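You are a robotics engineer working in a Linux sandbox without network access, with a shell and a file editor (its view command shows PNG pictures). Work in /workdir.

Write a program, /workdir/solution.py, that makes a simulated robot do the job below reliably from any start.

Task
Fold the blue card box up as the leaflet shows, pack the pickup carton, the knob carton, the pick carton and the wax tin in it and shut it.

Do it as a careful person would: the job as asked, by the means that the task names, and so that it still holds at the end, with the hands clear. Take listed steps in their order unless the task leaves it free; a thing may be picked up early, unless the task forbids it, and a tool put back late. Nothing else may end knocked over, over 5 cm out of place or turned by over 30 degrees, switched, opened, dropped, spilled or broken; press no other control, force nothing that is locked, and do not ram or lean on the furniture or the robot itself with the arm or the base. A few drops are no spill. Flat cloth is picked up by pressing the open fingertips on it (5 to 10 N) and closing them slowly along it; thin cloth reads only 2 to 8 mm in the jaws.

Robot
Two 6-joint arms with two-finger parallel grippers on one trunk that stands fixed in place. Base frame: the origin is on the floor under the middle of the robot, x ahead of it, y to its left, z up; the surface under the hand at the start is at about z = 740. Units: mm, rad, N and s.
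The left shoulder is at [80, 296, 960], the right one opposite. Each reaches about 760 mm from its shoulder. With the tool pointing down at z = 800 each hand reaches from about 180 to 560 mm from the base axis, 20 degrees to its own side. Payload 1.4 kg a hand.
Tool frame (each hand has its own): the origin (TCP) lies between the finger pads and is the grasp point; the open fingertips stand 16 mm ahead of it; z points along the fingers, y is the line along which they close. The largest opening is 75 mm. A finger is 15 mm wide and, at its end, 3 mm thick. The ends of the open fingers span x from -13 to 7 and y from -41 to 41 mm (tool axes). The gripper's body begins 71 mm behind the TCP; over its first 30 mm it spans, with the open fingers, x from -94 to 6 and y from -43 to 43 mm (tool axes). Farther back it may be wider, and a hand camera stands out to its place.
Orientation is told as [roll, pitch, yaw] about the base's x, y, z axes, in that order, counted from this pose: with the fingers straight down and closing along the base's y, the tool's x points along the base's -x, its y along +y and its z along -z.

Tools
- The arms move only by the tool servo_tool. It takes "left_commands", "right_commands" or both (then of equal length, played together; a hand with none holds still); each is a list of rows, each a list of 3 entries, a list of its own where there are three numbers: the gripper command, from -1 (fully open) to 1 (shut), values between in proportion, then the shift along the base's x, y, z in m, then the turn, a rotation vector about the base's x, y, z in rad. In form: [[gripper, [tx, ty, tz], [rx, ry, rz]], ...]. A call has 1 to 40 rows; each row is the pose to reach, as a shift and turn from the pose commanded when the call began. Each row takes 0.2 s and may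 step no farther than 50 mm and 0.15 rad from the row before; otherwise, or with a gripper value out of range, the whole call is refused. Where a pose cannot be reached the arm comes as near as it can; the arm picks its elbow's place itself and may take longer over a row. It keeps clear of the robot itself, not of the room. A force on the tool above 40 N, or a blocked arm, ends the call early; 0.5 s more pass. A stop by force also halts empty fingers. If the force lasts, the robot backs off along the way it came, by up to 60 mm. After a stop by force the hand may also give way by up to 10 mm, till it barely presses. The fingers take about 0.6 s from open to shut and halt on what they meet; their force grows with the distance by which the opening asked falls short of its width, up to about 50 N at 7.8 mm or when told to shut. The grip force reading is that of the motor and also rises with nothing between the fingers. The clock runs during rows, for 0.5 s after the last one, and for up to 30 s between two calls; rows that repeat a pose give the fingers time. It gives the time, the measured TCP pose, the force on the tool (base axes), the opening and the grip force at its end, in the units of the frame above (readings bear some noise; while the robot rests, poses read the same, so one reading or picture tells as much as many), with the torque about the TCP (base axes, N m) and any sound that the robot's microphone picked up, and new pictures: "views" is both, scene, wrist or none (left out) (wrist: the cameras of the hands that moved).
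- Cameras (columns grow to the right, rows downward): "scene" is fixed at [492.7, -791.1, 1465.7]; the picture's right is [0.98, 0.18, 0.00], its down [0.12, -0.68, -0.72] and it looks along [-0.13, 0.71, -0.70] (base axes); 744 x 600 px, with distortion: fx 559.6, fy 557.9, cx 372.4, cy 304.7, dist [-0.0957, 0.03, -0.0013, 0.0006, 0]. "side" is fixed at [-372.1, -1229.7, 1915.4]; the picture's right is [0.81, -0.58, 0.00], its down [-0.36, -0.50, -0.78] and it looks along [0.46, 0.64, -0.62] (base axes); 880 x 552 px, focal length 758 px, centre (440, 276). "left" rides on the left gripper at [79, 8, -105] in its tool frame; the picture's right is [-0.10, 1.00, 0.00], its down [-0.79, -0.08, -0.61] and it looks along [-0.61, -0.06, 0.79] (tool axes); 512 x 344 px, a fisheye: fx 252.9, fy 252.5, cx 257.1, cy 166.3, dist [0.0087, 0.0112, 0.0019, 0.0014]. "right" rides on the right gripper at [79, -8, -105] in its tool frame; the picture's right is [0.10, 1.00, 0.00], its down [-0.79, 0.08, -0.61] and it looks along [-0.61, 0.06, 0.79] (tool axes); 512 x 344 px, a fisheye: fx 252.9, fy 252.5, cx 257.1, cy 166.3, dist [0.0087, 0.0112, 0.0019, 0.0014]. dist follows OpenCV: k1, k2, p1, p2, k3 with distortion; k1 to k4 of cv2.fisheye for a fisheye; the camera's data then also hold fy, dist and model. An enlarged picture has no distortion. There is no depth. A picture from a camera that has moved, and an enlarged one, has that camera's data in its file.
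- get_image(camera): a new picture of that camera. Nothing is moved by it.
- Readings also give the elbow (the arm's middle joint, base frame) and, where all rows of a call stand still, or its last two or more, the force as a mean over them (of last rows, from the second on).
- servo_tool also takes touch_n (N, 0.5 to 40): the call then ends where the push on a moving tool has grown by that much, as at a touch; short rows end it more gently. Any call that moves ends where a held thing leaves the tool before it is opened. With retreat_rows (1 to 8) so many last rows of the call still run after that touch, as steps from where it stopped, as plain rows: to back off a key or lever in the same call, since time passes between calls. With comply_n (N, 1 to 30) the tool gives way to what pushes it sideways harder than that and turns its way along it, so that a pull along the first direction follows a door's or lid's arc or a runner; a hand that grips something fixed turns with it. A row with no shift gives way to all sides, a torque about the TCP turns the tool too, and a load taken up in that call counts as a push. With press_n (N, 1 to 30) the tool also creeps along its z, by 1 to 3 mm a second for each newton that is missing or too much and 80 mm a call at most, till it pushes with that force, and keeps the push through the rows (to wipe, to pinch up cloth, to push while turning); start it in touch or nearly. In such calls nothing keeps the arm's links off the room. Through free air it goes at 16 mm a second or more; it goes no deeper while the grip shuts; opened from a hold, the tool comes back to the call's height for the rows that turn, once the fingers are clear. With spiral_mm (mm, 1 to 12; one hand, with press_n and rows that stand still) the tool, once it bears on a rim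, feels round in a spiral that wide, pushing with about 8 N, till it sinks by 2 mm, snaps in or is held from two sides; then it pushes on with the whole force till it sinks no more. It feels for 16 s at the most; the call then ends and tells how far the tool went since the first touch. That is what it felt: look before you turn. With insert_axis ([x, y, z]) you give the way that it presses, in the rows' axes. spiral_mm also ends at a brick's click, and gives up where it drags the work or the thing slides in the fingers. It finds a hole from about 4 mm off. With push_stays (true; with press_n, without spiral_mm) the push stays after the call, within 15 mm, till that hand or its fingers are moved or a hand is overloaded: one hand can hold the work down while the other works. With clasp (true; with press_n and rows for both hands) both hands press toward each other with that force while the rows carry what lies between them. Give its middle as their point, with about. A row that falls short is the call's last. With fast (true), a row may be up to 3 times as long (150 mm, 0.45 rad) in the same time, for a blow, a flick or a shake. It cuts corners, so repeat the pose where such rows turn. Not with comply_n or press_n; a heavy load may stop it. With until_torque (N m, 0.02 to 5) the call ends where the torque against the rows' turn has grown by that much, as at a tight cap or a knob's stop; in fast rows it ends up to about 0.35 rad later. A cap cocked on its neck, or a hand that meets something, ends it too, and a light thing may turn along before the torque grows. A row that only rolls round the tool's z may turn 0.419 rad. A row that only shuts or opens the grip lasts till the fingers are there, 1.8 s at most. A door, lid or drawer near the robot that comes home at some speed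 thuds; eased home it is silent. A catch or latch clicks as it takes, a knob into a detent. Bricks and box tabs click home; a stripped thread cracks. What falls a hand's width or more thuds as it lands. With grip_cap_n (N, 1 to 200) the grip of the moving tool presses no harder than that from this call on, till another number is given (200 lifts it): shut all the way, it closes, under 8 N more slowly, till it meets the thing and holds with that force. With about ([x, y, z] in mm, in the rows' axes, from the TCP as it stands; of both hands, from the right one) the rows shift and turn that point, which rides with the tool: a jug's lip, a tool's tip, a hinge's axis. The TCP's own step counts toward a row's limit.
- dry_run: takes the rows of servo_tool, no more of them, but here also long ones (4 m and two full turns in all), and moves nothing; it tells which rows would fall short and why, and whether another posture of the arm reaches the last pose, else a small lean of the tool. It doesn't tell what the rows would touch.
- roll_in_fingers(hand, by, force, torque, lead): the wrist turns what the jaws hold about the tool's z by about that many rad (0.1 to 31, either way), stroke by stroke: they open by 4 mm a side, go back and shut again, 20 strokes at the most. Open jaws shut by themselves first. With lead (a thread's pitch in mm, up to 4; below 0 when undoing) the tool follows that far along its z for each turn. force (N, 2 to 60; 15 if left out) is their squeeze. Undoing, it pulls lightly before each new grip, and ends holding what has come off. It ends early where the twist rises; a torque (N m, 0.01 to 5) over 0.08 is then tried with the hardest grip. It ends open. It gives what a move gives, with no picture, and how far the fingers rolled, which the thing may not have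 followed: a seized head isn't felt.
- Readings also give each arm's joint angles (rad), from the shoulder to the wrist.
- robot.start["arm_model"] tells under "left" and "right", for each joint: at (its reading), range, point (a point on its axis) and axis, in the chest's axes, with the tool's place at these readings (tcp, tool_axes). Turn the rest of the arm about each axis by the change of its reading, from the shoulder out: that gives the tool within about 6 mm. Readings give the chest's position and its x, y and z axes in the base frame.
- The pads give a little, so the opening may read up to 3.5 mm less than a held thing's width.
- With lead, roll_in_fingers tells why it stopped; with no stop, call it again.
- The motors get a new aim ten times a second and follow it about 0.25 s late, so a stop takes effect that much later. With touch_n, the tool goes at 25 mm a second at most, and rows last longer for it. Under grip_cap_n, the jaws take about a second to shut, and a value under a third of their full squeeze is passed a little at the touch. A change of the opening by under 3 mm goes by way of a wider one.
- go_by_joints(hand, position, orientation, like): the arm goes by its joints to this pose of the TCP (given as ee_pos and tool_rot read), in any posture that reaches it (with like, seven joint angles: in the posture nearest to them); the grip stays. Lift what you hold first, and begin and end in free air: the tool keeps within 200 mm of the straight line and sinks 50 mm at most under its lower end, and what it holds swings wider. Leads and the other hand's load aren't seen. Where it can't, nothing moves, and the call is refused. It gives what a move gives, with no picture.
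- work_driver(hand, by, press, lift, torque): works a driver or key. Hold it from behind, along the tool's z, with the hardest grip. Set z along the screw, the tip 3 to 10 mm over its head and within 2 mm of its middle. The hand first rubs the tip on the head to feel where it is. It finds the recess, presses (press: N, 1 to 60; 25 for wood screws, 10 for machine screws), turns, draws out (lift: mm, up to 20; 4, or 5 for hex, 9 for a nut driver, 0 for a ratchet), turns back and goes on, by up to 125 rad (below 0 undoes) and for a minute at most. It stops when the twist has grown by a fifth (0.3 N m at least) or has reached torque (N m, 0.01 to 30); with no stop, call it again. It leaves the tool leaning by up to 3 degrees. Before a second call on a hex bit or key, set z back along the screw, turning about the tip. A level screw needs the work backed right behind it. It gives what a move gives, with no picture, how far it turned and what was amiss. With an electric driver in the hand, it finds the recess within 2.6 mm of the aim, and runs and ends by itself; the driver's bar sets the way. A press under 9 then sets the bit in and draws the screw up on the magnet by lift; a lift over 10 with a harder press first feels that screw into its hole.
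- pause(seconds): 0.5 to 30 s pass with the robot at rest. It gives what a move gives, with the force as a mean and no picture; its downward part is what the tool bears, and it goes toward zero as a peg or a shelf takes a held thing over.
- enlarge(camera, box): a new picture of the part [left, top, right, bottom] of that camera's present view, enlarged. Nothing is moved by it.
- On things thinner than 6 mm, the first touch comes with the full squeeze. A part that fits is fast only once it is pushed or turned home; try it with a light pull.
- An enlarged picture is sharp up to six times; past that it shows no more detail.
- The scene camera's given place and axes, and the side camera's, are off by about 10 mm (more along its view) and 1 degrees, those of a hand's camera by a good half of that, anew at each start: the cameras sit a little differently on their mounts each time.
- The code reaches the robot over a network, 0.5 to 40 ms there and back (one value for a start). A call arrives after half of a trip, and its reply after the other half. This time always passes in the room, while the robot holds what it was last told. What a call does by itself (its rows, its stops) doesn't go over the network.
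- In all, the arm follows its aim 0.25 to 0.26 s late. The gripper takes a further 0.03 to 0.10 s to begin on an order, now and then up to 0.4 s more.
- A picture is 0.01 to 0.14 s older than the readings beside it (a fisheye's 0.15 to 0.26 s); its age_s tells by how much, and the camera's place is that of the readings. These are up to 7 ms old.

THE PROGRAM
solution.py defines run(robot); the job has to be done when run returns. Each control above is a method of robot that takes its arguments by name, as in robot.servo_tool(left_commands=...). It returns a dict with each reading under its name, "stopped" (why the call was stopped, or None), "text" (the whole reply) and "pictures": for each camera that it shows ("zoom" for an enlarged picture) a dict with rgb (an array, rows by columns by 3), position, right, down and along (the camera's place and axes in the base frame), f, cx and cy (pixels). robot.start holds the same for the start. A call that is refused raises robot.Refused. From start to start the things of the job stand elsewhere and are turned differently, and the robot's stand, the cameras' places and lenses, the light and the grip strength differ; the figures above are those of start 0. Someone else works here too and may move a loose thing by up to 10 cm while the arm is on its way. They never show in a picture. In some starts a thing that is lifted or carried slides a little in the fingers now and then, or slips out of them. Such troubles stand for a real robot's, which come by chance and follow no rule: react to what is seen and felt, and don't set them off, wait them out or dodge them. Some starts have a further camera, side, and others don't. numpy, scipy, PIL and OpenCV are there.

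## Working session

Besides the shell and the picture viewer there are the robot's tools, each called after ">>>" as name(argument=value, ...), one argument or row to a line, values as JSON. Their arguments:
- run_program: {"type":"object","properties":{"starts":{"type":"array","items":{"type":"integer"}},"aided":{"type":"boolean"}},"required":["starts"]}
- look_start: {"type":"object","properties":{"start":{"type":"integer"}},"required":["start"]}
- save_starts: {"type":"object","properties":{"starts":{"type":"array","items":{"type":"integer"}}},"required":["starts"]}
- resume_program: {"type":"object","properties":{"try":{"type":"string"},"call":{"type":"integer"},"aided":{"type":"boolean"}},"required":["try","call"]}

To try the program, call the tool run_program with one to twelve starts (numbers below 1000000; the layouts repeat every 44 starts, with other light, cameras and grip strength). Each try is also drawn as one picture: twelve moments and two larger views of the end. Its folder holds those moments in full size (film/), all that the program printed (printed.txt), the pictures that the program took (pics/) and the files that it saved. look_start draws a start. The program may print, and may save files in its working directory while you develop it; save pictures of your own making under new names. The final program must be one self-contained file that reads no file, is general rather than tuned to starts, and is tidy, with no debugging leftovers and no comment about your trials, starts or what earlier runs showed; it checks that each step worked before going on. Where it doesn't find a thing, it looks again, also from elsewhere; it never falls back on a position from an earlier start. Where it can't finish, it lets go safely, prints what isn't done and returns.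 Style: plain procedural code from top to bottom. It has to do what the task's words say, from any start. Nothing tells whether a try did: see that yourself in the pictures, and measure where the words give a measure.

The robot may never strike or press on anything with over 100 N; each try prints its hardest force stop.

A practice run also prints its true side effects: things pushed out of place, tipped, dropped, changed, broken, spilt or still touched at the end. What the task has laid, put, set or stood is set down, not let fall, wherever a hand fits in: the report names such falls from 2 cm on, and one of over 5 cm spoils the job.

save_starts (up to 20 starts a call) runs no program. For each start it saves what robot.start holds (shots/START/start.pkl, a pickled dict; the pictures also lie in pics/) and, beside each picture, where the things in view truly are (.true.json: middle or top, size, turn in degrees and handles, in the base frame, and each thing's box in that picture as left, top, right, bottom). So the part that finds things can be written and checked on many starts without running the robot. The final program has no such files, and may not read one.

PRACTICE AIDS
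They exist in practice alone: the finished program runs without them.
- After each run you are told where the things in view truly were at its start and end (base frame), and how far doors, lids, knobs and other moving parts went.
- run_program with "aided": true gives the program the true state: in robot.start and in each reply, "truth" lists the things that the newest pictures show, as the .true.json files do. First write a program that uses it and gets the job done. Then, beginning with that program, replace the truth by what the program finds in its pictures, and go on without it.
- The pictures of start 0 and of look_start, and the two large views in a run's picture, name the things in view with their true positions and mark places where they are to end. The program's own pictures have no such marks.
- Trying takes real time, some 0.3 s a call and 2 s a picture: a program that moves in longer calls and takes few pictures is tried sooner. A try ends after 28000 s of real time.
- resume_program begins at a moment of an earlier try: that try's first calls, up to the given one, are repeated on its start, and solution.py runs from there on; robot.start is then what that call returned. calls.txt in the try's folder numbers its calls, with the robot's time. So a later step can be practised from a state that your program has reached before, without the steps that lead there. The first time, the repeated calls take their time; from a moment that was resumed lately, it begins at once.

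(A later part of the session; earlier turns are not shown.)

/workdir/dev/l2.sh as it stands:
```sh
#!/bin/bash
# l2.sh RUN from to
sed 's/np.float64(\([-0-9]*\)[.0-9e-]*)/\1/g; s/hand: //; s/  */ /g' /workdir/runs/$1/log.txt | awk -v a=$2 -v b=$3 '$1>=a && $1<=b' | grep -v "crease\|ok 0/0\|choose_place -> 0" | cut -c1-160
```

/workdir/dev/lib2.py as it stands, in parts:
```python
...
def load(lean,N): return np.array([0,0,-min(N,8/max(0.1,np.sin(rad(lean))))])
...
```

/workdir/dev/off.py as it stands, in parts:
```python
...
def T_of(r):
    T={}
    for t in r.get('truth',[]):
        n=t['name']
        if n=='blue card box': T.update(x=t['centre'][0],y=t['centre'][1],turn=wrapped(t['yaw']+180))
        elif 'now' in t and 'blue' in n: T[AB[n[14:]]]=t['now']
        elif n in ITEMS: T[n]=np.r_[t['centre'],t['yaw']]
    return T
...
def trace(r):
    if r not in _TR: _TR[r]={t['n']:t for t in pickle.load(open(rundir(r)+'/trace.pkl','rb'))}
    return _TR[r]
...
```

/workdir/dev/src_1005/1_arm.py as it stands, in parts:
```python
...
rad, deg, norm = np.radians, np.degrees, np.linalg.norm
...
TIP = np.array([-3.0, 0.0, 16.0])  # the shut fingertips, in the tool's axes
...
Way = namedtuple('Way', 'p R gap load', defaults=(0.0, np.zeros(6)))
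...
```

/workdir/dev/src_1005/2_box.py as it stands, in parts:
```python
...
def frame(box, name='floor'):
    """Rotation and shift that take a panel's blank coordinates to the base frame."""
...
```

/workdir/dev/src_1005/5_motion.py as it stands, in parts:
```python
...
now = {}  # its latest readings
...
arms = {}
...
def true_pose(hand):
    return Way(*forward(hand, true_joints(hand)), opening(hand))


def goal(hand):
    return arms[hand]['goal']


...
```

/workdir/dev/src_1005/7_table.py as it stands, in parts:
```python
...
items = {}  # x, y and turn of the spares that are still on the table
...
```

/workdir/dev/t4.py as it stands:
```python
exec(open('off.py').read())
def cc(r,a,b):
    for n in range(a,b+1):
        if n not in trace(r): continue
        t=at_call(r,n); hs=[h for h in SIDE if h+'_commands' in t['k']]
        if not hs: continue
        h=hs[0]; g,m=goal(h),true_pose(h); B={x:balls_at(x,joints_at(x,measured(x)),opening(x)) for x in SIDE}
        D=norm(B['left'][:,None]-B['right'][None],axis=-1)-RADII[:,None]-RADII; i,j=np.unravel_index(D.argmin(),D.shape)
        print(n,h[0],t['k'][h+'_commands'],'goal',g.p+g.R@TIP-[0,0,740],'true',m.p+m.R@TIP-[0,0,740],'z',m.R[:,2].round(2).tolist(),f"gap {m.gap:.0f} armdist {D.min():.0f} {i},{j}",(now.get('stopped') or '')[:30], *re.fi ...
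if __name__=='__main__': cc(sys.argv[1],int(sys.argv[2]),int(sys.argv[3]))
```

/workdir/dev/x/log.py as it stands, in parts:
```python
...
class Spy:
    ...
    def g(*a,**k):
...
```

```bash
cd /workdir/dev; cat > t20.py <<'EOF'
exec(open('off.py').read())
import re
for r in sys.argv[1:]:
    L=open(f'/workdir/runs/{r}/log.txt').read().split('\n'); tr=trace(r)
    for l in L:
        if 'squeeze_front ->' in l:
            n=int(l.split()[0]); print(r,l.split()[2:5])
            for k in range(n-24,n+3):
                t=tr.get(k)
                if not t or 'left_commands' not in t['k'] and t['name']!='pause': continue
                R=t['r']; now.update(R); arms.update({h:{a:Way(*b) if a in('goal','aim') else b for a,b in x.items()} for h,x in t['arms'].items()})
                p=true_pose('left'); Q,o=frame(t['box']); tip=(p.p+p.R@TIP-o)@Q; g=goal('left'); gt=(g.p+g.R@TIP-o)@Q; T=T_of(R)
                print(k,'goal',gt.round(),f'g{g.gap:.0f} {-g.load[2]:.0f}N tip',tip.round(),f"lean {deg(np.arcsin(-p.R[:,2]@Q[:,1])):.0f} gap {R['left_finger_gap']} ff {R['left_finger_force']}",*[f'{a}={T[a]:.0f}' for a in ('front','top','inner','side-','side+') if a in T],'click' in R['text'] and 'CLICK' or '')
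EOF
python3 t20.py 104_start23 103_start3 103_start15 | cut -c1-150
```

```text
104_start23 ['squeeze_front', '->', 'True']
311 goal [ 1. 94. 58.] g60 5N tip [-2. 76. 65.] lean 30 gap 60.1 ff 0.1 
312 goal [ 1. 90. 56.] g60 7N tip [-2. 72. 58.] lean 28 gap 60.1 ff 0.0 
313 goal [ 1. 84. 53.] g58 9N tip [-2. 70. 50.] lean 24 gap 58.2 ff 0.5 
314 goal [ 0. 80. 48.] g56 10N tip [-3. 71. 39.] lean 19 gap 56.6 ff 1.2 
315 goal [ 0. 76. 45.] g51 10N tip [-4. 77. 31.] lean 12 gap 50.9 ff 1.2 
316 goal [ 0. 73. 41.] g46 10N tip [-5. 81. 27.] lean 6 gap 46.1 ff 1.5 
317 goal [-0. 67. 26.] g32 9N tip [-8. 70.  4.] lean -1 gap 31.0 ff 7.9 
318 goal [-0. 67. 18.] g32 12N tip [-7. 70.  3.] lean -1 gap 31.8 ff 0.1 
321 goal [ 0. 76. 17.] g14 2N tip [-5. 79.  6.] lean -1 gap 17.1 ff 3.7 
325 goal [ 0. 76. 17.] g14 2N tip [-4. 79.  6.] lean -1 gap 14.4 ff 3.0 
326 goal [ 0. 76. 17.] g0 2N tip [-2. 81.  6.] lean -1 gap 8.2 ff 56.8 
327 goal [ 0. 76. 17.] g8 2N tip [-3. 82.  7.] lean -1 gap 8.8 ff 16.5 
328 goal [ 0. 79.  4.] g8 24N tip [-5. 83. -1.] lean -1 gap 8.8 ff 15.8 
329 goal [ 0. 79.  4.] g11 24N tip [-5. 84. -0.] lean -0 gap 11.3 ff 0.2 
330 goal [ 0. 79.  4.] g0 24N tip [-5. 83. -1.] lean -0 gap 8.4 ff 57.3 
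331 goal [ 0. 79.  4.] g7 24N tip [-5. 83. -1.] lean -0 gap 8.8 ff 13.8 
332 goal [ 0. 79.  4.] g7 24N tip [-5. 83. -1.] lean -0 gap 8.8 ff 14.4 
333 goal [ 0. 79.  4.] g12 24N tip [-5. 84. -1.] lean -0 gap 11.9 ff 0.4 
334 goal [ 0. 79.  4.] g12 24N tip [-5. 84. -1.] lean -0 gap 11.9 ff 0.1 
335 goal [-0. 77.  4.] g12 -0N tip [-2. 79.  7.] lean 0 gap 12.2 ff 2.0 
336 goal [-0. 77.  4.] g75 -0N tip [-0. 78.  5.] lean -0 gap 74.8 ff 0.7 
337 goal [-0. 77. 79.] g75 -0N tip [ 1. 79. 78.] lean -0 gap 74.8 ff 0.0 
104_start23 ['squeeze_front', '->', 'True']
409 goal [ 0. 94. 84.] g0 1N tip [-1. 81. 88.] lean 31 gap 0.0 ff 43.7 
411 goal [ 0. 95. 73.] g30 2N tip [-1. 81. 76.] lean 31 gap 30.1 ff 0.1 
412 goal [ 1. 97. 59.] g60 4N tip [-2. 84. 58.] lean 30 gap 60.1 ff 0.0 
413 goal [ 1. 93. 57.] g60 5N tip [-5. 79. 51.] lean 28 gap 60.1 ff 0.0 
414 goal [ 1. 89. 54.] g60 8N tip [-9. 79. 41.] lean 25 gap 60.1 ff 0.0 
415 goal [ 1. 84. 51.] g58 9N tip [-11.  89.  25.] lean 19 gap 58.0 ff 0.1 
416 goal [ 0. 80. 46.] g56 10N tip [-15. 104.  12.] lean 12 gap 55.8 ff 0.1 
417 goal [ 0. 77. 43.] g51 11N tip [-17. 108.   8.] lean 5 gap 50.7 ff 0.2 
418 goal [ 0. 74. 39.] g46 10N tip [-17. 114.   5.] lean -1 gap 45.6 ff 0.1 
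419 goal [ 0. 67. 26.] g32 9N tip [-15. 101.   6.] lean -7 gap 31.7 ff 0.1 
420 goal [ 0. 67. 18.] g32 12N tip [-15. 100.   5.] lean -7 gap 31.5 ff 0.0 
423 goal [ 0. 76. 17.] g14 2N tip [-5. 88.  7.] lean -3 gap 14.3 ff 0.6 
424 goal [ 0. 76. 17.] g0 2N tip [-3. 87.  7.] lean -2 gap 0.0 ff 40.0 
425 goal [ 0. 76. 17.] g8 2N tip [-1. 84.  8.] lean -2 gap 8.0 ff 0.0 
426 goal [ 0. 79.  4.] g8 24N tip [-3. 86.  0.] lean -1 gap 8.1 ff 0.5 
427 goal [ 0. 79.  4.] g11 24N tip [-3. 87. -0.] lean -2 gap 10.8 ff 0.1 
428 goal [ 0. 79.  4.] g0 24N tip [-3. 85. -0.] lean -1 gap 0.0 ff 44.4 
429 goal [ 0. 79.  4.] g7 24N tip [-3. 86. -0.] lean -1 gap 6.5 ff 3.0 
430 goal [ 0. 79.  4.] g7 24N tip [-3. 86. -0.] lean -1 gap 6.4 ff 3.0 
431 goal [ 0. 79.  4.] g12 24N tip [-3. 88. -0.] lean -2 gap 12.2 ff 0.0 
432 goal [ 0. 79.  4.] g12 24N tip [-3. 88. -0.] lean -2 gap 12.2 ff 0.0 
433 goal [ 0. 77.  4.] g12 -0N tip [-2. 84.  6.] lean -1 gap 12.5 ff 0.3 
434 goal [ 0. 77.  4.] g75 -0N tip [ 1. 78.  7.] lean 0 gap 74.9 ff 0.4 
435 goal [ 0. 77. 79.] g75 -0N tip [ 2. 80. 77.] lean -0 gap 74.9 ff 0.0 
103_start3 ['squeeze_front', '->', 'True']
307 goal [ 1. 94. 58.] g60 5N tip [-1. 79. 63.] lean 30 gap 60.2 ff 0.1 front=90 top=20 inner=43 side-=92 side+=86 
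308 goal [ 1. 90. 55.] g60 7N tip [-2. 75. 56.] lean 27 gap 60.2 ff 0.0 front=90 top=34 inner=45 side-=92 side+=86 
309 goal [ 1. 84. 53.] g58 9N tip [-2. 72. 47.] lean 23 gap 58.2 ff 0.1 front=90 top=52 inner=45 side-=92 side+=87 
310 goal [ 0. 80. 48.] g56 10N tip [-3. 75. 36.] lean 18 gap 56.6 ff 0.7 front=90 top=73 inner=46 side-=91 side+=88 
311 goal [ 0. 76. 45.] g51 10N tip [-5. 79. 30.] lean 12 gap 50.6 ff 1.3 front=88 top=88 inner=49 side-=91 side+=89 
312 goal [ 0. 74. 41.] g46 10N tip [-4. 84. 24.] lean 5 gap 46.1 ff 1.7 front=89 top=97 inner=54 side-=91 side+=90 
313 goal [ 0. 67. 26.] g32 9N tip [-8. 70.  7.] lean -1 gap 32.6 ff 15.0 front=89 top=97 inner=57 side-=91 side+=90 
314 goal [ 0. 67. 18.] g32 12N tip [-7. 69.  8.] lean -1 gap 32.0 ff 1.1 front=89 top=97 inner=58 side-=91 side+=90 
318 goal [ 0. 67. 18.] g32 12N tip [-7. 69.  6.] lean -1 gap 32.0 ff 2.5 front=89 top=97 inner=57 side-=91 side+=90 
321 goal [ 0. 76. 17.] g14 2N tip [-4. 74.  8.] lean 0 gap 13.8 ff 16.8 front=90 top=71 inner=103 side-=91 side+=90 
322 goal [ 0. 76. 17.] g0 2N tip [-3. 77.  8.] lean -0 gap 8.3 ff 58.5 front=90 top=70 inner=110 side-=91 side+=90 
323 goal [ 0. 76. 17.] g8 2N tip [-4. 76.  8.] lean -0 gap 9.0 ff 10.5 front=90 top=70 inner=110 side-=91 side+=90 
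324 goal [ 0. 79.  4.] g8 24N tip [-6. 80.  2.] lean -0 gap 9.0 ff 10.0 front=90 top=72 inner=108 side-=91 side+=90 
325 goal [ 0. 79.  4.] g11 24N tip [-5. 80.  2.] lean 0 gap 11.5 ff 0.7 front=90 top=74 inner=107 side-=91 side+=90 
326 goal [ 0. 79.  4.] g0 24N tip [-6. 80.  1.] lean 1 gap 8.6 ff 58.1 front=90 top=73 inner=107 side-=91 side+=90 
327 goal [ 0. 79.  4.] g7 24N tip [-5. 79.  2.] lean 1 gap 9.0 ff 13.6 front=90 top=74 inner=107 side-=91 side+=90 
328 goal [ 0. 79.  4.] g7 24N tip [-5. 79.  2.] lean 1 gap 9.0 ff 13.7 front=90 top=74 inner=107 side-=91 side+=90 
329 goal [ 0. 79.  4.] g12 24N tip [-6. 81.  2.] lean 0 gap 12.2 ff 0.7 front=90 top=74 inner=106 side-=91 side+=90 
330 goal [ 0. 79.  4.] g12 24N tip [-6. 81.  2.] lean 0 gap 12.2 ff 0.2 front=90 top=74 inner=106 side-=91 side+=90 
331 goal [ 0. 77.  4.] g12 -0N tip [-2. 78.  7.] lean 0 gap 11.8 ff 0.1 front=90 top=76 inner=104 side-=91 side+=90 
332 goal [ 0. 77.  4.] g75 -0N tip [-2. 78.  8.] lean 0 gap 74.9 ff 0.2 front=90 top=76 inner=103 side-=91 side+=90 
333 goal [ 0. 77. 79.] g75 -0N tip [-1. 78. 78.] lean -0 gap 74.9 ff 0.1 front=90 top=76 inner=103 side-=91 
103_start15 ['squeeze_front', '->', 'True']
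252 goal [ 1. 94. 58.] g60 5N tip [-1. 83. 63.] lean 29 gap 59.7 ff 0.0 front=91 top=21 inner=37 side-=92 side+=83 
253 goal [ 1. 90. 56.] g60 7N tip [-1. 79. 57.] lean 27 gap 60.1 ff 0.0 front=91 top=36 inner=37 side-=92 side+=83 
254 goal [ 1. 85. 53.] g58 9N tip [-2. 75. 48.] lean 23 gap 57.8 ff 0.1 front=91 top=56 inner=37 side-=92 side+=84 
255 goal [ 0. 80. 49.] g56 10N tip [-2. 75. 43.] lean 18 gap 56.8 ff 0.9 front=91 top=63 inner=43 side-=91 side+=86 
256 goal [ 0. 76. 46.] g51 10N tip [-9. 76. 26.] lean 12 gap 50.8 ff 1.5 front=88 top=92 inner=44 side-=91 side+=90 
257 goal [ 0. 73. 42.] g46 10N tip [-9. 80. 24.] lean 6 gap 46.2 ff 1.5 front=89 top=97 inner=50 side-=91 side+=90 
258 goal [-0. 67. 26.] g32 9N tip [-9. 69.  7.] lean -0 gap 32.3 ff 2.1 front=89 top=97 inner=56 side-=91 side+=90 
259 goal [-0. 67. 18.] g32 12N tip [-9. 68.  6.] lean -1 gap 32.3 ff 2.0 front=89 top=97 inner=56 side-=91 side+=90 
262 goal [-0. 76. 17.] g14 2N tip [-7. 72.  8.] lean 1 gap 16.5 ff 11.7 front=89 top=74 inner=98 side-=91 
266 goal [-0. 76. 17.] g14 2N tip [-5. 75.  8.] lean 0 gap 14.9 ff 8.1 front=89 top=72 inner=102 side-=91 
267 goal [-0. 76. 17.] g0 2N tip [-4. 77.  8.] lean -0 gap 8.2 ff 49.4 front=90 top=70 inner=110 side-=91 
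268 goal [-0. 76. 17.] g8 2N tip [-4. 78.  8.] lean -0 gap 9.2 ff 8.4 front=90 top=71 inner=110 side-=91 
269 goal [-0. 79.  4.] g8 24N tip [-8. 79.  2.] lean -0 gap 9.2 ff 8.8 front=90 top=73 inner=107 side-=91 
270 goal [-0. 79.  4.] g11 24N tip [-8. 80.  2.] lean 0 gap 11.6 ff 0.8 front=90 top=74 inner=106 side-=91 
271 goal [-0. 79.  4.] g0 24N tip [-7. 78.  3.] lean 1 gap 8.6 ff 50.4 front=90 top=74 inner=106 side-=91 
272 goal [-0. 79.  4.] g7 24N tip [-7. 79.  3.] lean 1 gap 8.9 ff 11.4 front=90 top=74 inner=106 side-=91 
273 goal [-0. 79.  4.] g7 24N tip [-7. 79.  3.] lean 1 gap 8.9 ff 11.9 front=90 top=74 inner=106 side-=91 
274 goal [-0. 79.  4.] g12 24N tip [-7. 80.  3.] lean 0 gap 11.9 ff 0.8 front=90 top=74 inner=106 side-=91 
275 goal [-0. 79.  4.] g12 24N tip [-7. 80.  3.] lean 0 gap 11.9 ff 1.0 front=90 top=75 inner=106 side-=91 
276 goal [ 0. 77.  4.] g12 -0N tip [-5. 77.  7.] lean 1 gap 11.9 ff 0.0 front=90 top=76 inner=104 side-=91 
277 goal [ 0. 77.  4.] g75 -0N tip [ 3. 78.  8.] lean -0 gap 74.9 ff 0.0 front=90 top=76 inner=103 side-=91 
278 goal [ 0. 77. 79.] g75 -0N tip [ 2. 79. 79.] lean -0 gap 74.9 ff 0.0 front=90 top=76 inner=103 side-=91 
```

```bash
cd /workdir/dev; ./l2.sh 104_start20 27 240 | cut -c1-120 | grep -v "hold_down\|overbend"; ./l2.sh 104_start20 444 612 | cut -c1-120 | grep -v "hold_down"
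```

```text
 27 61 look#12r ok 101/102 428 -125 8
 27 61 room 280.0 pickup[661. 197. 90.] knob c[498. 255. 120.] pick c[456. 140. 48.] wax ti[377. 281. 30.]
 27 61 == 1 the side walls cpu 7
 27 61 choose_place -> 5 (465 -220 8) 9s
 27 61 fold side+ 86 157 164 (375 -120 2)
 27 61 move_box (375 -120 8)
 29 77 look#13r ok 66/72 428 -124 8
 37 88 look#14r ok 67/82 406 -121 8
 37 88 move_box (375 -120 8)
 39 91 look#15r ok 72/78 406 -122 8
 45 99 look#16r ok 71/81 400 -120 8
 45 99 move_box (375 -120 8)
 47 102 look#17r ok 73/77 400 -120 8
 53 110 look#18r ok 72/84 397 -120 8
 53 110 move_box (375 -120 8)
 55 114 look#19r ok 76/81 398 -120 8
 61 122 look#20r ok 67/75 395 -120 8
 61 122 move_box (375 -120 8)
 63 125 look#21r ok 73/78 396 -120 8
 71 134 look#22r ok 64/71 391 -120 8
 71 134 make_room -> P(-1 {right, flip: 1, along: 0, pitch: 3} None) 8s
 71 134 lift side+ right {right, flip: 1, along: 0, pitch: 3}
 73 139 look#23r ok 64/65 393 -120 8
 90 161 look#24r ok 45/45 394 -119 8 S+=17
 90 161 bend side+ 157 (375 -120 2)
 90 161 move_box (375 -120 8)
 92 168 look#25r ok 74/77 394 -120 8
 98 176 look#26r ok 45/50 391 -120 8
 98 176 move_box (375 -120 8)
 100 180 look#27r ok 72/74 391 -121 8
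 106 188 look#28r ok 46/55 389 -120 8
 106 188 make_room -> P(0 {right, flip: 1, along: 0, pitch: 22} (-30, 50)) 3s
 109 197 look#29l ok 77/82 391 -121 8
 114 206 look#30r ok 57/57 392 -120 8
 132 231 look#31r ok 63/71 392 -121 8 S+=83 FE+=-20? BE+=-20?
 132 231 bend side+ 164 (375 -120 2)
 132 231 make_room -> P(19 {right, flip: 1, along: 0, pitch: 0} (-60, 50)) 1s
 134 234 look#32l ok 62/63 392 -120 8 FE+=-20? BE+=-4
 140 242 look#33r ok 84/85 393 -121 8 FE+=-20?
 158 266 look#34r ok 83/88 393 -121 8 S+=93 FE+=-20? BE+=-41
 158 266 fold side- 86 157 164 (375 -120 2)
 158 266 choose_place -> 1 (450 -145 -18) 13s
 158 266 move_box (450 -145 -18)
 162 299 look#35r ok 65/77 392 -121 8 FE+=-20?
 169 310 look#36r ok 79/92 452 -145 -18 FE+=-20?
 169 310 make_room -> P(4 {right, flip: 1, along: 35, pitch: -3} None) 16s
 169 310 lift side- right {right, flip: 1, along: 35, pitch: -3}
 171 315 look#37r ok 57/78 450 -143 -18 FE+=-20?
 188 336 look#38r ok 36/37 446 -142 -18 FE+=-20? S-=19
 188 336 bend side- 157 (375 -120 2)
 188 336 make_room -> P(12 {right, flip: 1, along: -45, pitch: -12} (-20, 110)) 5s
 191 350 look#39l ok 62/68 446 -143 -18 FE+=-20?
 195 359 look#40r ok 79/89 447 -141 -18 FE+=-20?
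 215 386 look#41r ok 78/101 449 -142 -17 FE+=-20? S-=84 FE-=-20? BE-=1
 215 386 bend side- 164 (375 -120 2)
 215 386 make_room -> P(12 {right, flip: 1, along: -45, pitch: -12} (-20, 110)) 4s
 217 393 look#42l ok 64/69 449 -143 -17 FE+=-20? FE-=-20?
 221 398 look#43r ok 80/104 450 -143 -17 FE+=-20? FE-=-20?
 240 424 look#44r ok 107/118 451 -143 -16 FE+=-20? S-=94 FE-=-36 BE-=-39
 240 424 == 2 the front ears cpu 61
 240 424 choose_place -> 1 (375 -120 -8) 7s
 240 424 move_box (375 -120 -8)
 444 796 look#74r ok 121/125 385 -61 8 S-=90 BE-=97
 444 796 == 5 the wings and the flap cpu 86
 444 796 fold wing+ 89 164 170 (368 -60 8)
 444 796 move_box (368 -60 8)
 447 808 look#75r ok 68/88 385 -61 8
 454 816 look#76r ok 74/94 369 -60 8
 454 816 make_room -> P(16 {right, flip: 1, along: 0, pitch: 3} None) 4s
 454 816 lift wing+ right {right, flip: 1, along: 0, pitch: 3}
 456 821 look#77r ok 64/70 369 -62 8
 474 844 look#78r ok 30/34 368 -62 8 W+=18?
 476 852 look#79r ok 132/136 371 -62 8 W+=16
 476 852 bend wing+ 164 (368 -60 8)
 476 852 make_room -> P(13 {right, flip: -1, along: 15, pitch: 0} (-60, -155)) 2s
 479 865 look#80l ok 73/76 370 -61 8
 484 874 look#81r ok 74/76 371 -62 8
 494 885 overbend 5 calls 6N true None
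 498 894 look#82r ok 94/99 373 -64 7 W+=93
 498 894 fold wing- 89 164 170 (368 -60 8)
 498 894 choose_place -> 1 (383 -85 18) 5s
 498 894 move_box (383 -85 18)
 501 911 look#83r ok 67/89 373 -63 7
 508 920 look#84r ok 69/93 383 -84 18
 508 920 make_room -> P(11 {right, flip: 1, along: -12, pitch: 3} None) 7s
 508 920 lift wing- right {right, flip: 1, along: -12, pitch: 3}
 510 927 look#85r ok 80/85 384 -86 18
 529 950 look#86r BAD 0/29 384 -86 18 W-=17?
 531 956 look#87r ok 129/129 382 -86 18 W-=19
 531 956 bend wing- 164 (368 -60 8)
 531 956 make_room -> P(9 {right, flip: -1, along: -15, pitch: -12} (0, -155)) 2s
 533 966 look#88l ok 49/49 381 -86 18
 537 976 look#89r ok 78/80 382 -86 18
 548 988 overbend 8 calls 6N true None
 552 996 look#90r ok 79/79 380 -88 22 W-=53
 552 996 bend wing- 164 (368 -60 8)
 552 996 make_room -> P(7 {right, flip: -1, along: 0, pitch: -12} (-30, -155)) 1s
 554 1004 look#91l ok 60/65 379 -88 22
 559 1010 look#92r ok 76/76 378 -90 22
 567 1020 overbend 5 calls 5N true None
 571 1029 look#93r ok 81/90 378 -90 22 W-=95
 571 1029 fold flap 52 103 115 (368 -60 8)
 571 1029 make_room -> P(9 {right, flip: -1, along: 0, pitch: 3} None) 1s
 572 1037 lift flap right {right, flip: -1, along: 0, pitch: 3}
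 574 1043 look#94r ok 82/85 378 -89 22
 590 1066 look#95r ok 37/37 379 -90 23 FL=21?
 592 1071 look#96r ok 102/107 380 -90 23 FL=22
 592 1071 bend flap 103 (368 -60 8)
 592 1071 make_room -> P(7 {right, flip: -1, along: 0, pitch: 12} (-30, -155)) 1s
 594 1079 look#97l ok 91/96 379 -90 23
 600 1087 look#98r ok 65/69 380 -91 23
 608 1096 overbend 4 calls 5N true None
 612 1105 look#99r ok 63/65 380 -93 23 FL=56
 612 1105 == 6 the back wall cpu 110
 612 1105 swing_back
 612 1105 move_box (368 -60 8)
```

```bash
cd /workdir/dev; python3 t4.py 104_start20 29 53 | cut -c1-100; python3 t4.py 104_start23 29 36 | cut -c1-100; grep -A2 "move_box" ../runs/10[2-4]*/log.txt | grep -v crease | sed 's/  */ /g' | awk '/move_box/{g=$0; n=0; next} /look/{n++; if(n==1) a=$6" "$7" "$8; if(n==2){print g,"|",a,"->",$6,$7,$8}}' | sed 's/..\/runs\///; s/\/log.txt//' | head -70 | cut -c1-110
```

```text
29 r 1 goal [ 436.8 -183.9   58. ] true [ 435.7 -185.2   56. ] z [0.0, 0.0, -1.0] gap 60 armdist 496
30 r 2 goal [ 437.  -183.7   10. ] true [ 438.2 -184.5   11.5] z [0.0, 0.0, -1.0] gap 60 armdist 497
31 r 1 goal [ 437.  -183.7   10. ] true [ 436.1 -184.5    8.3] z [0.0, -0.0, -1.0] gap 60 armdist 49
32 r 1 goal [ 437.  -183.7   10. ] true [ 435.4 -184.5    8.5] z [-0.0, -0.0, -1.0] gap 60 armdist 4
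33 r 10 goal [ 437.  -183.7   -2. ] true [ 430.8 -183.4    2.6] z [-0.02, -0.0, -1.0] gap 60 armdist
34 r 7 goal [ 383.5 -179.4   -2. ] true [ 405.1 -178.7    3.8] z [0.08, 0.0, -1.0] gap 60 armdist 48
35 r 6 goal [ 383.5 -179.4    3. ] true [ 388.4 -179.6    7. ] z [0.02, -0.0, -1.0] gap 60 armdist 4
36 r 2 goal [ 383.5 -179.4   58. ] true [ 382.7 -180.6   57.1] z [-0.0, -0.01, -1.0] gap 60 armdist 
37 r 1 goal [ 383.5 -179.4   58. ] true [ 382.7 -180.6   57.1] z [-0.0, -0.01, -1.0] gap 60 armdist 
38 r 3 goal [ 414.3 -180.8   58. ] true [ 415.  -183.5   57.7] z [0.01, -0.01, -1.0] gap 60 armdist 
39 r 1 goal [ 414.3 -180.8   58. ] true [ 415.1 -183.5   57.7] z [0.01, -0.01, -1.0] gap 60 armdist 
40 r 2 goal [ 414.6 -181.4   10. ] true [ 415.2 -183.1   10.9] z [0.01, -0.01, -1.0] gap 60 armdist 
41 r 10 goal [ 414.6 -181.4   -2. ] true [ 410.8 -183.     3. ] z [-0.01, -0.0, -1.0] gap 60 armdist
42 r 4 goal [ 383.7 -179.4   -2. ] true [ 404.2 -179.7    3.9] z [0.07, 0.0, -1.0] gap 60 armdist 48
43 r 6 goal [ 383.7 -179.4    3. ] true [ 386.5 -180.     5.3] z [0.01, -0.0, -1.0] gap 60 armdist 4
44 r 2 goal [ 383.7 -179.4   58. ] true [ 383.3 -180.5   56.8] z [-0.0, -0.01, -1.0] gap 60 armdist 
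45 r 1 goal [ 383.7 -179.4   58. ] true [ 383.3 -180.2   56.8] z [-0.0, -0.01, -1.0] gap 60 armdist 
46 r 3 goal [ 408.6 -179.1   58. ] true [ 408.8 -179.9   57.4] z [0.0, -0.0, -1.0] gap 60 armdist 48
47 r 1 goal [ 408.6 -179.1   58. ] true [ 408.6 -180.    57.4] z [0.0, -0.0, -1.0] gap 60 armdist 48
48 r 2 goal [ 408.7 -179.9   10. ] true [ 409.2 -180.8   11. ] z [0.0, -0.0, -1.0] gap 60 armdist 48
49 r 10 goal [ 408.7 -179.9   -2. ] true [ 405.3 -181.1    2.9] z [-0.01, 0.0, -1.0] gap 60 armdist 
50 r 4 goal [ 383.6 -179.4   -2. ] true [ 402.2 -178.7    3.7] z [0.07, 0.01, -1.0] gap 60 armdist 4
51 r 6 goal [ 383.6 -179.4    3. ] true [ 386.8 -179.5    6.7] z [0.02, -0.0, -1.0] gap 60 armdist 4
52 r 2 goal [ 383.6 -179.4   58. ] true [ 383.7 -180.    57.5] z [0.0, -0.01, -1.0] gap 60 armdist 4
53 r 1 goal [ 383.6 -179.4   58. ] true [ 383.2 -180.2   57.7] z [-0.0, -0.01, -1.0] gap 60 armdist 
29 r 1 goal [ 460.5 -132.9   58. ] true [ 460.7 -134.3   58.9] z [0.0, -0.0, -1.0] gap 60 armdist 45
30 r 2 goal [ 460.4 -133.1   10. ] true [ 461.5 -134.8   10.9] z [0.0, -0.01, -1.0] gap 60 armdist 4
31 r 1 goal [ 460.4 -133.1   10. ] true [ 460.5 -133.6    9.7] z [-0.0, -0.0, -1.0] gap 60 armdist 4
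32 r 10 goal [ 460.4 -133.1   -2. ] true [ 458.5 -135.9    3.4] z [-0.01, -0.0, -1.0] gap 60 armdist
33 r 12 goal [ 377.3 -180.    -2. ] true [ 397.  -175.5    3.3] z [0.07, 0.01, -1.0] gap 60 armdist 
34 r 6 goal [ 377.3 -180.     3. ] true [ 378.2 -180.4    5.2] z [0.0, 0.0, -1.0] gap 60 armdist 488
35 r 2 goal [ 377.3 -180.    58. ] true [ 378.1 -181.3   57.4] z [-0.0, 0.0, -1.0] gap 60 armdist 48
36 r 1 goal [ 377.3 -180.    58. ] true [ 378.2 -181.1   57.4] z [-0.0, 0.0, -1.0] gap 60 armdist 48
102_start10: 173 380 move_box (375 -120 -8) | 122/125 356(+10) -208(+8) -> 108/131 377(+13) -123(+7)
102_start10: 312 632 move_box (383 -60 8) | 62/82 374(+8) -123(+9) -> 62/81 383(+6) -60(+10)
102_start10: 341 696 move_box (368 -60 8) | 75/96 383(+6) -62(+8) -> 77/97 368(+6) -59(+9)
102_start13: 125 224 move_box (390 -170 2) | 96/100 443(-7) -244(-5) -> 87/98 385(-14) -175(-7)
102_start13: 227 410 move_box (375 -120 -8) | 93/96 387(-7) -176(-5) -> 95/98 374(-7) -120(-3)
102_start13: 390 690 move_box (383 -60 8) | 57/78 378(-6) -126(-3) -> 59/79 382(-7) -61(-2)
102_start13: 421 755 move_box (368 -60 8) | 69/87 383(-6) -63(-4) -> 71/90 366(-6) -60(-2)
102_start13: 479 855 move_box (383 -60 8) | 64/82 366(-6) -64(-4) -> 68/89 384(-6) -59(-4)
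102_start13: 617 1107 move_box (368 -60 8) | 66/85 386(-7) -67(-6) -> 70/90 369(-6) -59(-3)
102_start18: 71 135 move_box (405 -170 -18) | 78/82 379(-6) -188(+0) -> 82/85 401(-7) -169(+1)
102_start18: 149 281 move_box (390 -120 2) | 95/97 404(-6) -172(-3) -> 92/95 392(-7) -117(-0)
102_start18: 478 868 move_box (368 -60 8) | 70/91 381(-6) -74(-4) -> 72/96 367(-7) -59(-2)
102_start8: 27 55 move_box (390 -120 -3) | 67/77 436(-8) -54(-9) -> 63/65 407(-13) -100(-9)
102_start8: 163 313 move_box (375 -120 2) | 92/99 410(-13) -99(-9) -> 96/103 373(-16) -122(-10)
102_start8: 214 402 move_box (390 -120 -8) | 81/84 376(-13) -123(-9) -> 89/93 390(-13) -119(-9)
102_start8: 242 462 move_box (375 -120 2) | 72/74 390(-13) -119(-9) -> 76/83 383(-7) -118(-8)
102_start8: 804 1363 move_box (368 -60 8) | 68/88 348(-12) -74(-9) -> 70/89 367(-12) -59(-7)
103_start12: 128 235 move_box (420 -145 -8) | 75/92 583(-16) -196(+6) -> 79/89 420(-14) -144(+8)
103_start12: 226 404 move_box (390 -120 2) | 70/79 420(-12) -148(+6) -> 65/74 393(-12) -120(+7)
103_start12: 427 776 move_box (368 -60 8) | 56/71 396(-14) -125(+5) -> 57/76 369(-15) -60(+6)
103_start15: 49 104 move_box (390 -145 -5) | 57/61 367(-10) -163(-4) -> 58/63 376(-13) -150(-2)
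103_start15: 154 294 move_box (375 -120 -8) | 83/85 380(-10) -156(-3) -> 75/98 375(-10) -122(-3)
103_start3: 27 58 move_box (375 -120 7) | 84/89 412(-7) -148(-7) -> 92/98 390(-10) -124(-4)
103_start3: 56 119 move_box (375 -120 7) | 72/74 392(-9) -126(-6) -> 88/95 388(-11) -123(-4)
103_start3: 83 158 move_box (375 -120 7) | 74/75 390(-9) -124(-5) -> 77/89 388(-10) -123(-5)
103_start3: 141 252 move_box (450 -170 -8) | 85/113 391(-8) -124(-6) -> 87/95 454(-3) -168(-5)
103_start3: 202 368 move_box (375 -120 -8) | 89/116 448(-9) -169(-8) -> 80/120 374(-14) -126(-10)
103_start3: 268 501 move_box (375 -120 2) | 80/86 380(-8) -125(-8) -> 78/91 382(-1) -118(-6)
103_start3: 360 654 move_box (383 -60 8) | 59/82 380(-7) -118(-6) -> 60/83 382(-8) -61(-5)
103_start3: 390 717 move_box (368 -60 8) | 77/100 383(-7) -63(-7) -> 77/79 368(-7) -59(-5)
103_start3: 444 814 move_box (383 -85 18) | 74/95 370(-7) -63(-7) -> 75/100 382(-6) -85(-8)
103_start3: 564 1023 move_box (368 -60 8) | 73/99 378(-7) -95(-7) -> 72/74 366(-6) -59(-5)
103_start5: 71 133 move_box (375 -120 12) | 101/102 386(+13) -146(-5) -> 102/103 372(+11) -121(-4)
103_start5: 130 246 move_box (375 -120 -8) | 105/107 373(+12) -122(-4) -> 104/107 374(+10) -120(-4)
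103_start5: 278 539 move_box (383 -60 8) | 60/83 375(+12) -136(-4) -> 63/85 382(+12) -61(-3)
103_start5: 305 602 move_box (368 -60 8) | 75/96 382(+12) -63(-5) -> 78/102 367(+12) -59(-4)
104_start20: 27 61 move_box (375 -120 8) | 66/72 428 -124 -> 67/82 406 -121
104_start20: 37 88 move_box (375 -120 8) | 72/78 406 -122 -> 71/81 400 -120
104_start20: 45 99 move_box (375 -120 8) | 73/77 400 -120 -> 72/84 397 -120
104_start20: 53 110 move_box (375 -120 8) | 76/81 398 -120 -> 67/75 395 -120
104_start20: 61 122 move_box (375 -120 8) | 73/78 396 -120 -> 64/71 391 -120
104_start20: 90 161 move_box (375 -120 8) | 74/77 394 -120 -> 45/50 391 -120
104_start20: 98 176 move_box (375 -120 8) | 72/74 391 -121 -> 46/55 389 -120
104_start20: 158 266 move_box (450 -145 -18) | 65/77 392 -121 -> 79/92 452 -145
104_start20: 240 424 move_box (375 -120 -8) | 68/80 451 -143 -> 75/100 373 -122
104_start20: 325 581 move_box (375 -120 2) | 78/81 384 -135 -> 70/85 383 -116
104_start20: 417 736 move_box (383 -60 8) | 57/77 381 -129 -> 61/81 384 -60
104_start20: 444 796 move_box (368 -60 8) | 68/88 385 -61 -> 74/94 369 -60
104_start20: 498 894 move_box (383 -85 18) | 67/89 373 -63 -> 69/93 383 -84
104_start20: 612 1105 move_box (368 -60 8) | 67/90 379 -92 -> 68/93 367 -59
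104_start21: 142 245 move_box (375 -145 -8) | 125/126 337 -189 -> 105/129 376 -144
104_start21: 234 412 move_box (360 -120 -18) | 103/107 371 -145 -> 103/109 357 -120
104_start21: 407 710 move_box (443 -35 -22) | 87/103 373 -122 -> 89/102 443 -33
104_start21: 504 912 move_box (383 -60 -2) | 102/118 444 -38 -> 102/116 381 -60
104_start21: 616 1114 move_box (368 -35 8) | 75/96 381 -67 -> 71/95 368 -33
104_start22: 87 154 move_box (375 -145 -8) | 89/101 298 -222 -> 90/90 373 -144
104_start22: 166 311 move_box (375 -120 -8) | 75/98 373 -146 -> 71/98 374 -119
104_start22: 329 627 move_box (428 15 -22) | 73/85 380 -122 -> 79/91 428 14
104_start22: 399 754 move_box (383 -35 -2) | 69/80 430 11 -> 72/85 384 -33
104_start22: 493 929 move_box (368 -35 8) | 57/72 382 -38 -> 54/68 367 -33
104_start23: 27 58 move_box (375 -120 2) | 76/88 458 -73 -> 96/102 399 -113
104_start23: 58 111 move_box (375 -120 2) | 86/88 403 -112 -> 77/81 391 -115
104_start23: 135 235 move_box (420 -95 -8) | 105/109 392 -115 -> 93/117 423 -94
104_start23: 194 356 move_box (405 -95 -8) | 80/98 419 -96 -> 78/94 408 -98
104_start23: 205 379 move_box (375 -120 2) | 78/94 409 -99 -> 85/104 374 -120
104_start23: 256 462 move_box (390 -120 2) | 76/84 376 -121 -> 81/88 390 -121
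104_start23: 368 662 move_box (375 -120 2) | 46/67 398 -119 -> 58/61 379 -168
104_start23: 381 685 move_box (375 -120 2) | 53/64 381 -170 -> 57/59 379 -149
104_start23: 391 700 move_box (375 -120 2) | 50/65 380 -150 -> 56/59 380 -145
```

```bash
cd /workdir/dev; ./l2.sh 104_start21 27 234 | cut -c1-125 | grep -v "overbend"; ./l2.sh 104_start21 438 677 | cut -c1-125
```

```text
 27 56 look#12r ok 75/79 335 -185 7
 27 56 room 144.0 pickup[557. 261. 16.] knob c[333. 194. 120.] pick c[444. 119. 113.] wax ti[438. 252. 32.]
 27 56 == 1 the side walls cpu 7
 27 56 choose_place -> 79 (375 -220 7) 2s
 27 56 fold side+ 86 157 164 (375 -120 2)
 27 56 make_room -> P(17 {right, flip: 1, along: 0, pitch: -3} None) 4s
 27 56 lift side+ right {right, flip: 1, along: 0, pitch: -3}
 29 72 look#13r ok 54/54 334 -185 7
 47 94 look#14r ok 47/49 335 -185 7 S+=3
 47 94 make_room -> P(17 {right, flip: 1, along: 0, pitch: -3} None) 3s
 47 94 lift side+ right {right, flip: 1, along: 0, pitch: 3}
 49 101 look#15r ok 64/67 335 -186 7
 67 123 look#16r ok 39/39 335 -186 7 S+=3?
 69 128 look#17r ok 100/101 336 -186 6 S+=1
 69 128 make_room -> P(18 {right, flip: 1, along: 0, pitch: -3} None) 5s
 69 128 lift side+ right {right, flip: 1, along: 0, pitch: 0}
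 71 138 look#18r ok 64/65 335 -186 7
 88 161 look#19r ok 47/48 336 -186 7 S+=19
 88 161 bend side+ 157 (375 -120 2)
 88 161 make_room -> P(16 {right, flip: 1, along: 0, pitch: 0} (-30, 50)) 3s
 88 161 hold_down left -30 50 . 18
 91 176 look#20l ok 62/70 335 -186 7
 96 184 look#21r ok 60/60 337 -187 7
 115 210 look#22r ok 73/75 337 -188 6 S+=84 FE+=-20? BE+=-9
 115 210 bend side+ 164 (375 -120 2)
 115 210 make_room -> P(16 {right, flip: 1, along: 0, pitch: 0} (-30, 50)) 1s
 115 210 hold_down left -30 50 . 18
 117 213 look#23l ok 67/76 337 -188 7 FE+=-20?
 123 219 look#24r ok 73/75 337 -189 6 FE+=-20?
 142 245 look#25r ok 75/78 338 -190 6 S+=92 FE+=-20? BE+=-40?
 142 245 fold side- 86 157 164 (375 -120 2)
 142 245 choose_place -> 1 (375 -145 -8) 8s
 142 245 move_box (375 -145 -8)
 146 272 look#26r ok 125/126 337 -189 6 FE+=-38 BE+=-40?
 154 281 look#27r ok 105/129 376 -144 -8 BE+=-41?
 154 281 make_room -> P(11 {right, flip: 1, along: 35, pitch: 3} None) 14s
 154 281 lift side- right {right, flip: 1, along: 35, pitch: 3}
 156 290 look#28r ok 76/80 372 -142 -8 BE+=-41?
 174 312 look#29r ok 39/41 368 -141 -8 BE+=-41? S-=20
 174 312 bend side- 157 (375 -120 2)
 174 312 make_room -> P(7 {right, flip: 1, along: 45, pitch: 0} (60, 110)) 2s
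 174 312 hold_down left 60 110 . 18
 177 324 look#30l ok 63/65 369 -142 -8 BE+=-41? S-=17
 182 334 look#31r ok 72/76 369 -142 -8 BE+=-41?
 202 355 TEXT ed as far as the arm can: row 14 (row 14: the arm would meet the other arm; short by 8.0 mm and 0.0 
 204 360 !! Setback the arm fell short
 204 360 back_off
 210 367 bend side- 157 (375 -120 2)
 212 370 look#32r ok 128/137 371 -145 -7 BE+=-41? S-=91 FE-=-26 BE-=-20?
 212 370 make_room -> P(12 {right, flip: 1, along: -45, pitch: -12} (-20, 110)) 8s
 212 370 hold_down left -20 110 . 18
 214 382 look#33l ok 74/81 370 -145 -7 BE+=-41? BE-=-20?
 219 390 look#34r ok 115/118 372 -146 -7 BE+=-39 BE-=-26
 234 412 look#35r ok 118/134 372 -145 -7 S-=93 FE-=-33 BE-=-32
 234 412 == 2 the front ears cpu 58
 234 412 choose_place -> 1 (360 -120 -18) 7s
 234 412 move_box (360 -120 -18)
 438 804 look#61r ok 79/101 442 -36 -22 S-=90 BE-=90
 438 804 == 5 the wings and the flap cpu 110
 438 804 fold wing+ 89 164 170 (368 -60 8)
 438 804 make_room -> P(19 {right, flip: 1, along: 12, pitch: 3} None) 1s
 438 804 lift wing+ right {right, flip: 1, along: 12, pitch: 3}
 440 810 look#62r ok 75/78 441 -37 -22
 458 833 look#63r ok 34/36 442 -38 -22 W+=10?
 460 837 look#64r ok 77/81 443 -39 -22 W+=8
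 460 837 make_room -> P(17 {right, flip: 1, along: 12, pitch: 3} None) 1s
 460 837 lift wing+ right {right, flip: 1, along: 12, pitch: -3}
 462 842 look#65r ok 71/74 443 -39 -22
 480 865 look#66r ok 36/39 444 -40 -22 W+=22?
 482 868 look#67l ok 123/168 444 -38 -22 W+=22
 482 868 bend wing+ 164 (368 -60 8)
 482 868 make_room -> P(19 {right, flip: 1, along: 0, pitch: 12} (-30, -155)) 1s
 482 868 hold_down left -30 -155 . 18
 485 882 look#68l ok 86/89 444 -38 -22
 490 891 look#69r ok 67/68 444 -38 -22
 500 902 overbend 5 calls 6N true None
 504 912 look#70r ok 58/71 444 -40 -22 W+=95
 504 912 fold wing- 89 164 170 (368 -60 8)
 504 912 choose_place -> 1 (383 -60 -2) 8s
 504 912 move_box (383 -60 -2)
 507 934 look#71r ok 102/118 444 -38 -22
 517 947 look#72r ok 102/116 381 -60 -2
 517 947 make_room -> P(16 {right, flip: 1, along: 0, pitch: 3} None) 10s
 517 947 lift wing- right {right, flip: 1, along: 0, pitch: 3}
 519 951 look#73r ok 86/91 383 -62 -2
 538 975 look#74r ok 33/35 381 -64 -2 W-=17
 538 975 bend wing- 164 (368 -60 8)
 538 975 make_room -> P(6 {right, flip: 1, along: -15, pitch: -12} (0, -155)) 4s
 538 975 hold_down left 0 -155 . 18
 541 990 look#75l ok 48/49 381 -63 -2
 547 999 look#76r ok 72/73 383 -63 -1
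 558 1012 overbend 6 calls 7N true None
 562 1020 look#77r ok 100/104 382 -64 -1 W-=98
 562 1020 fold flap 52 103 115 (368 -60 8)
 562 1020 make_room -> P(19 {right, flip: -1, along: 0, pitch: 3} None) 1s
 563 1027 lift flap right {right, flip: -1, along: 0, pitch: 3}
 565 1033 look#78r ok 112/114 382 -64 -1
 583 1058 look#79r ok 65/66 381 -66 -0 FL=20
 583 1058 bend flap 103 (368 -60 8)
 583 1058 make_room -> P(17 {right, flip: -1, along: 0, pitch: 0} (0, -155)) 1s
 583 1058 hold_down left 0 -155 . 18
 586 1069 look#80l ok 90/91 381 -66 -0
 588 1070 STOP stopped in row 9 (left hand): the arm was blocked (hand on something outside); the commanded pose is now the m
 590 1074 !! Setback stopped in row 9 (left hand): the arm was blocked (hand on something outside); the commanded pose is now
 590 1074 back_off
 595 1080 bend flap 103 (368 -60 8)
 597 1084 look#81l ok 92/122 383 -64 -0
 597 1084 make_room -> P(17 {right, flip: -1, along: 0, pitch: 0} (0, -155)) 2s
 597 1084 hold_down left 0 -155 . 18
 599 1089 look#82l ok 90/92 383 -66 -0
 605 1096 look#83r ok 110/113 382 -68 -0
 612 1105 overbend 3 calls 4N true None
 616 1114 look#84r ok 107/114 381 -69 -0 FL=54
 616 1114 == 6 the back wall cpu 136
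 616 1114 swing_back
 616 1114 choose_place -> 7 (368 -35 8) 3s
 616 1114 move_box (368 -35 8)
 619 1128 look#85r ok 75/96 381 -67 -1
 628 1138 look#86r ok 71/95 368 -33 7
 628 1138 make_room -> P(14 None None) 4s
 628 1138 hold_down left 0 10 . 15
 631 1148 look#87l ok 80/100 369 -36 7
 635 1154 look#88r ok 140/160 369 -37 8
 645 1171 look#89r ok 143/166 368 -39 8 BW=0 LID=-0 FL=44
 645 1171 swing_back
 645 1171 make_room -> P(15 None None) 0s
 645 1171 hold_down left 0 10 . 15
 647 1174 look#90l ok 90/106 369 -39 7
 651 1180 look#91r ok 126/143 369 -39 7
 661 1197 look#92r ok 144/155 369 -39 7 BW=-1 LID=2 FL=50
 661 1197 swing_back
 661 1197 make_room -> P(14 None None) 0s
 661 1197 hold_down left 0 10 . 15
 663 1199 look#93l ok 92/105 369 -39 7
 669 1206 look#94r ok 143/152 369 -40 7
 677 1221 look#95r ok 129/143 369 -40 7 BW=14 LID=1 FL=51
 677 1221 == 7 packing cpu 142
 677 1221 pack pickup carton
 677 1221 put_aside pickup carton
 677 1221 plan_aside -> P(19 {left, yaw: 0, roll: 0, pitch: -42, ahead: -21, aside: 0, width: 46, straight: 0.0} None) [540. 
 677 1221 pick_up pickup carton {left, yaw: 0, roll: 0, pitch: -42, ahead: -21, aside: 0, width: 46, straight: 0.0}
 677 1221 sight pickup carton
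```

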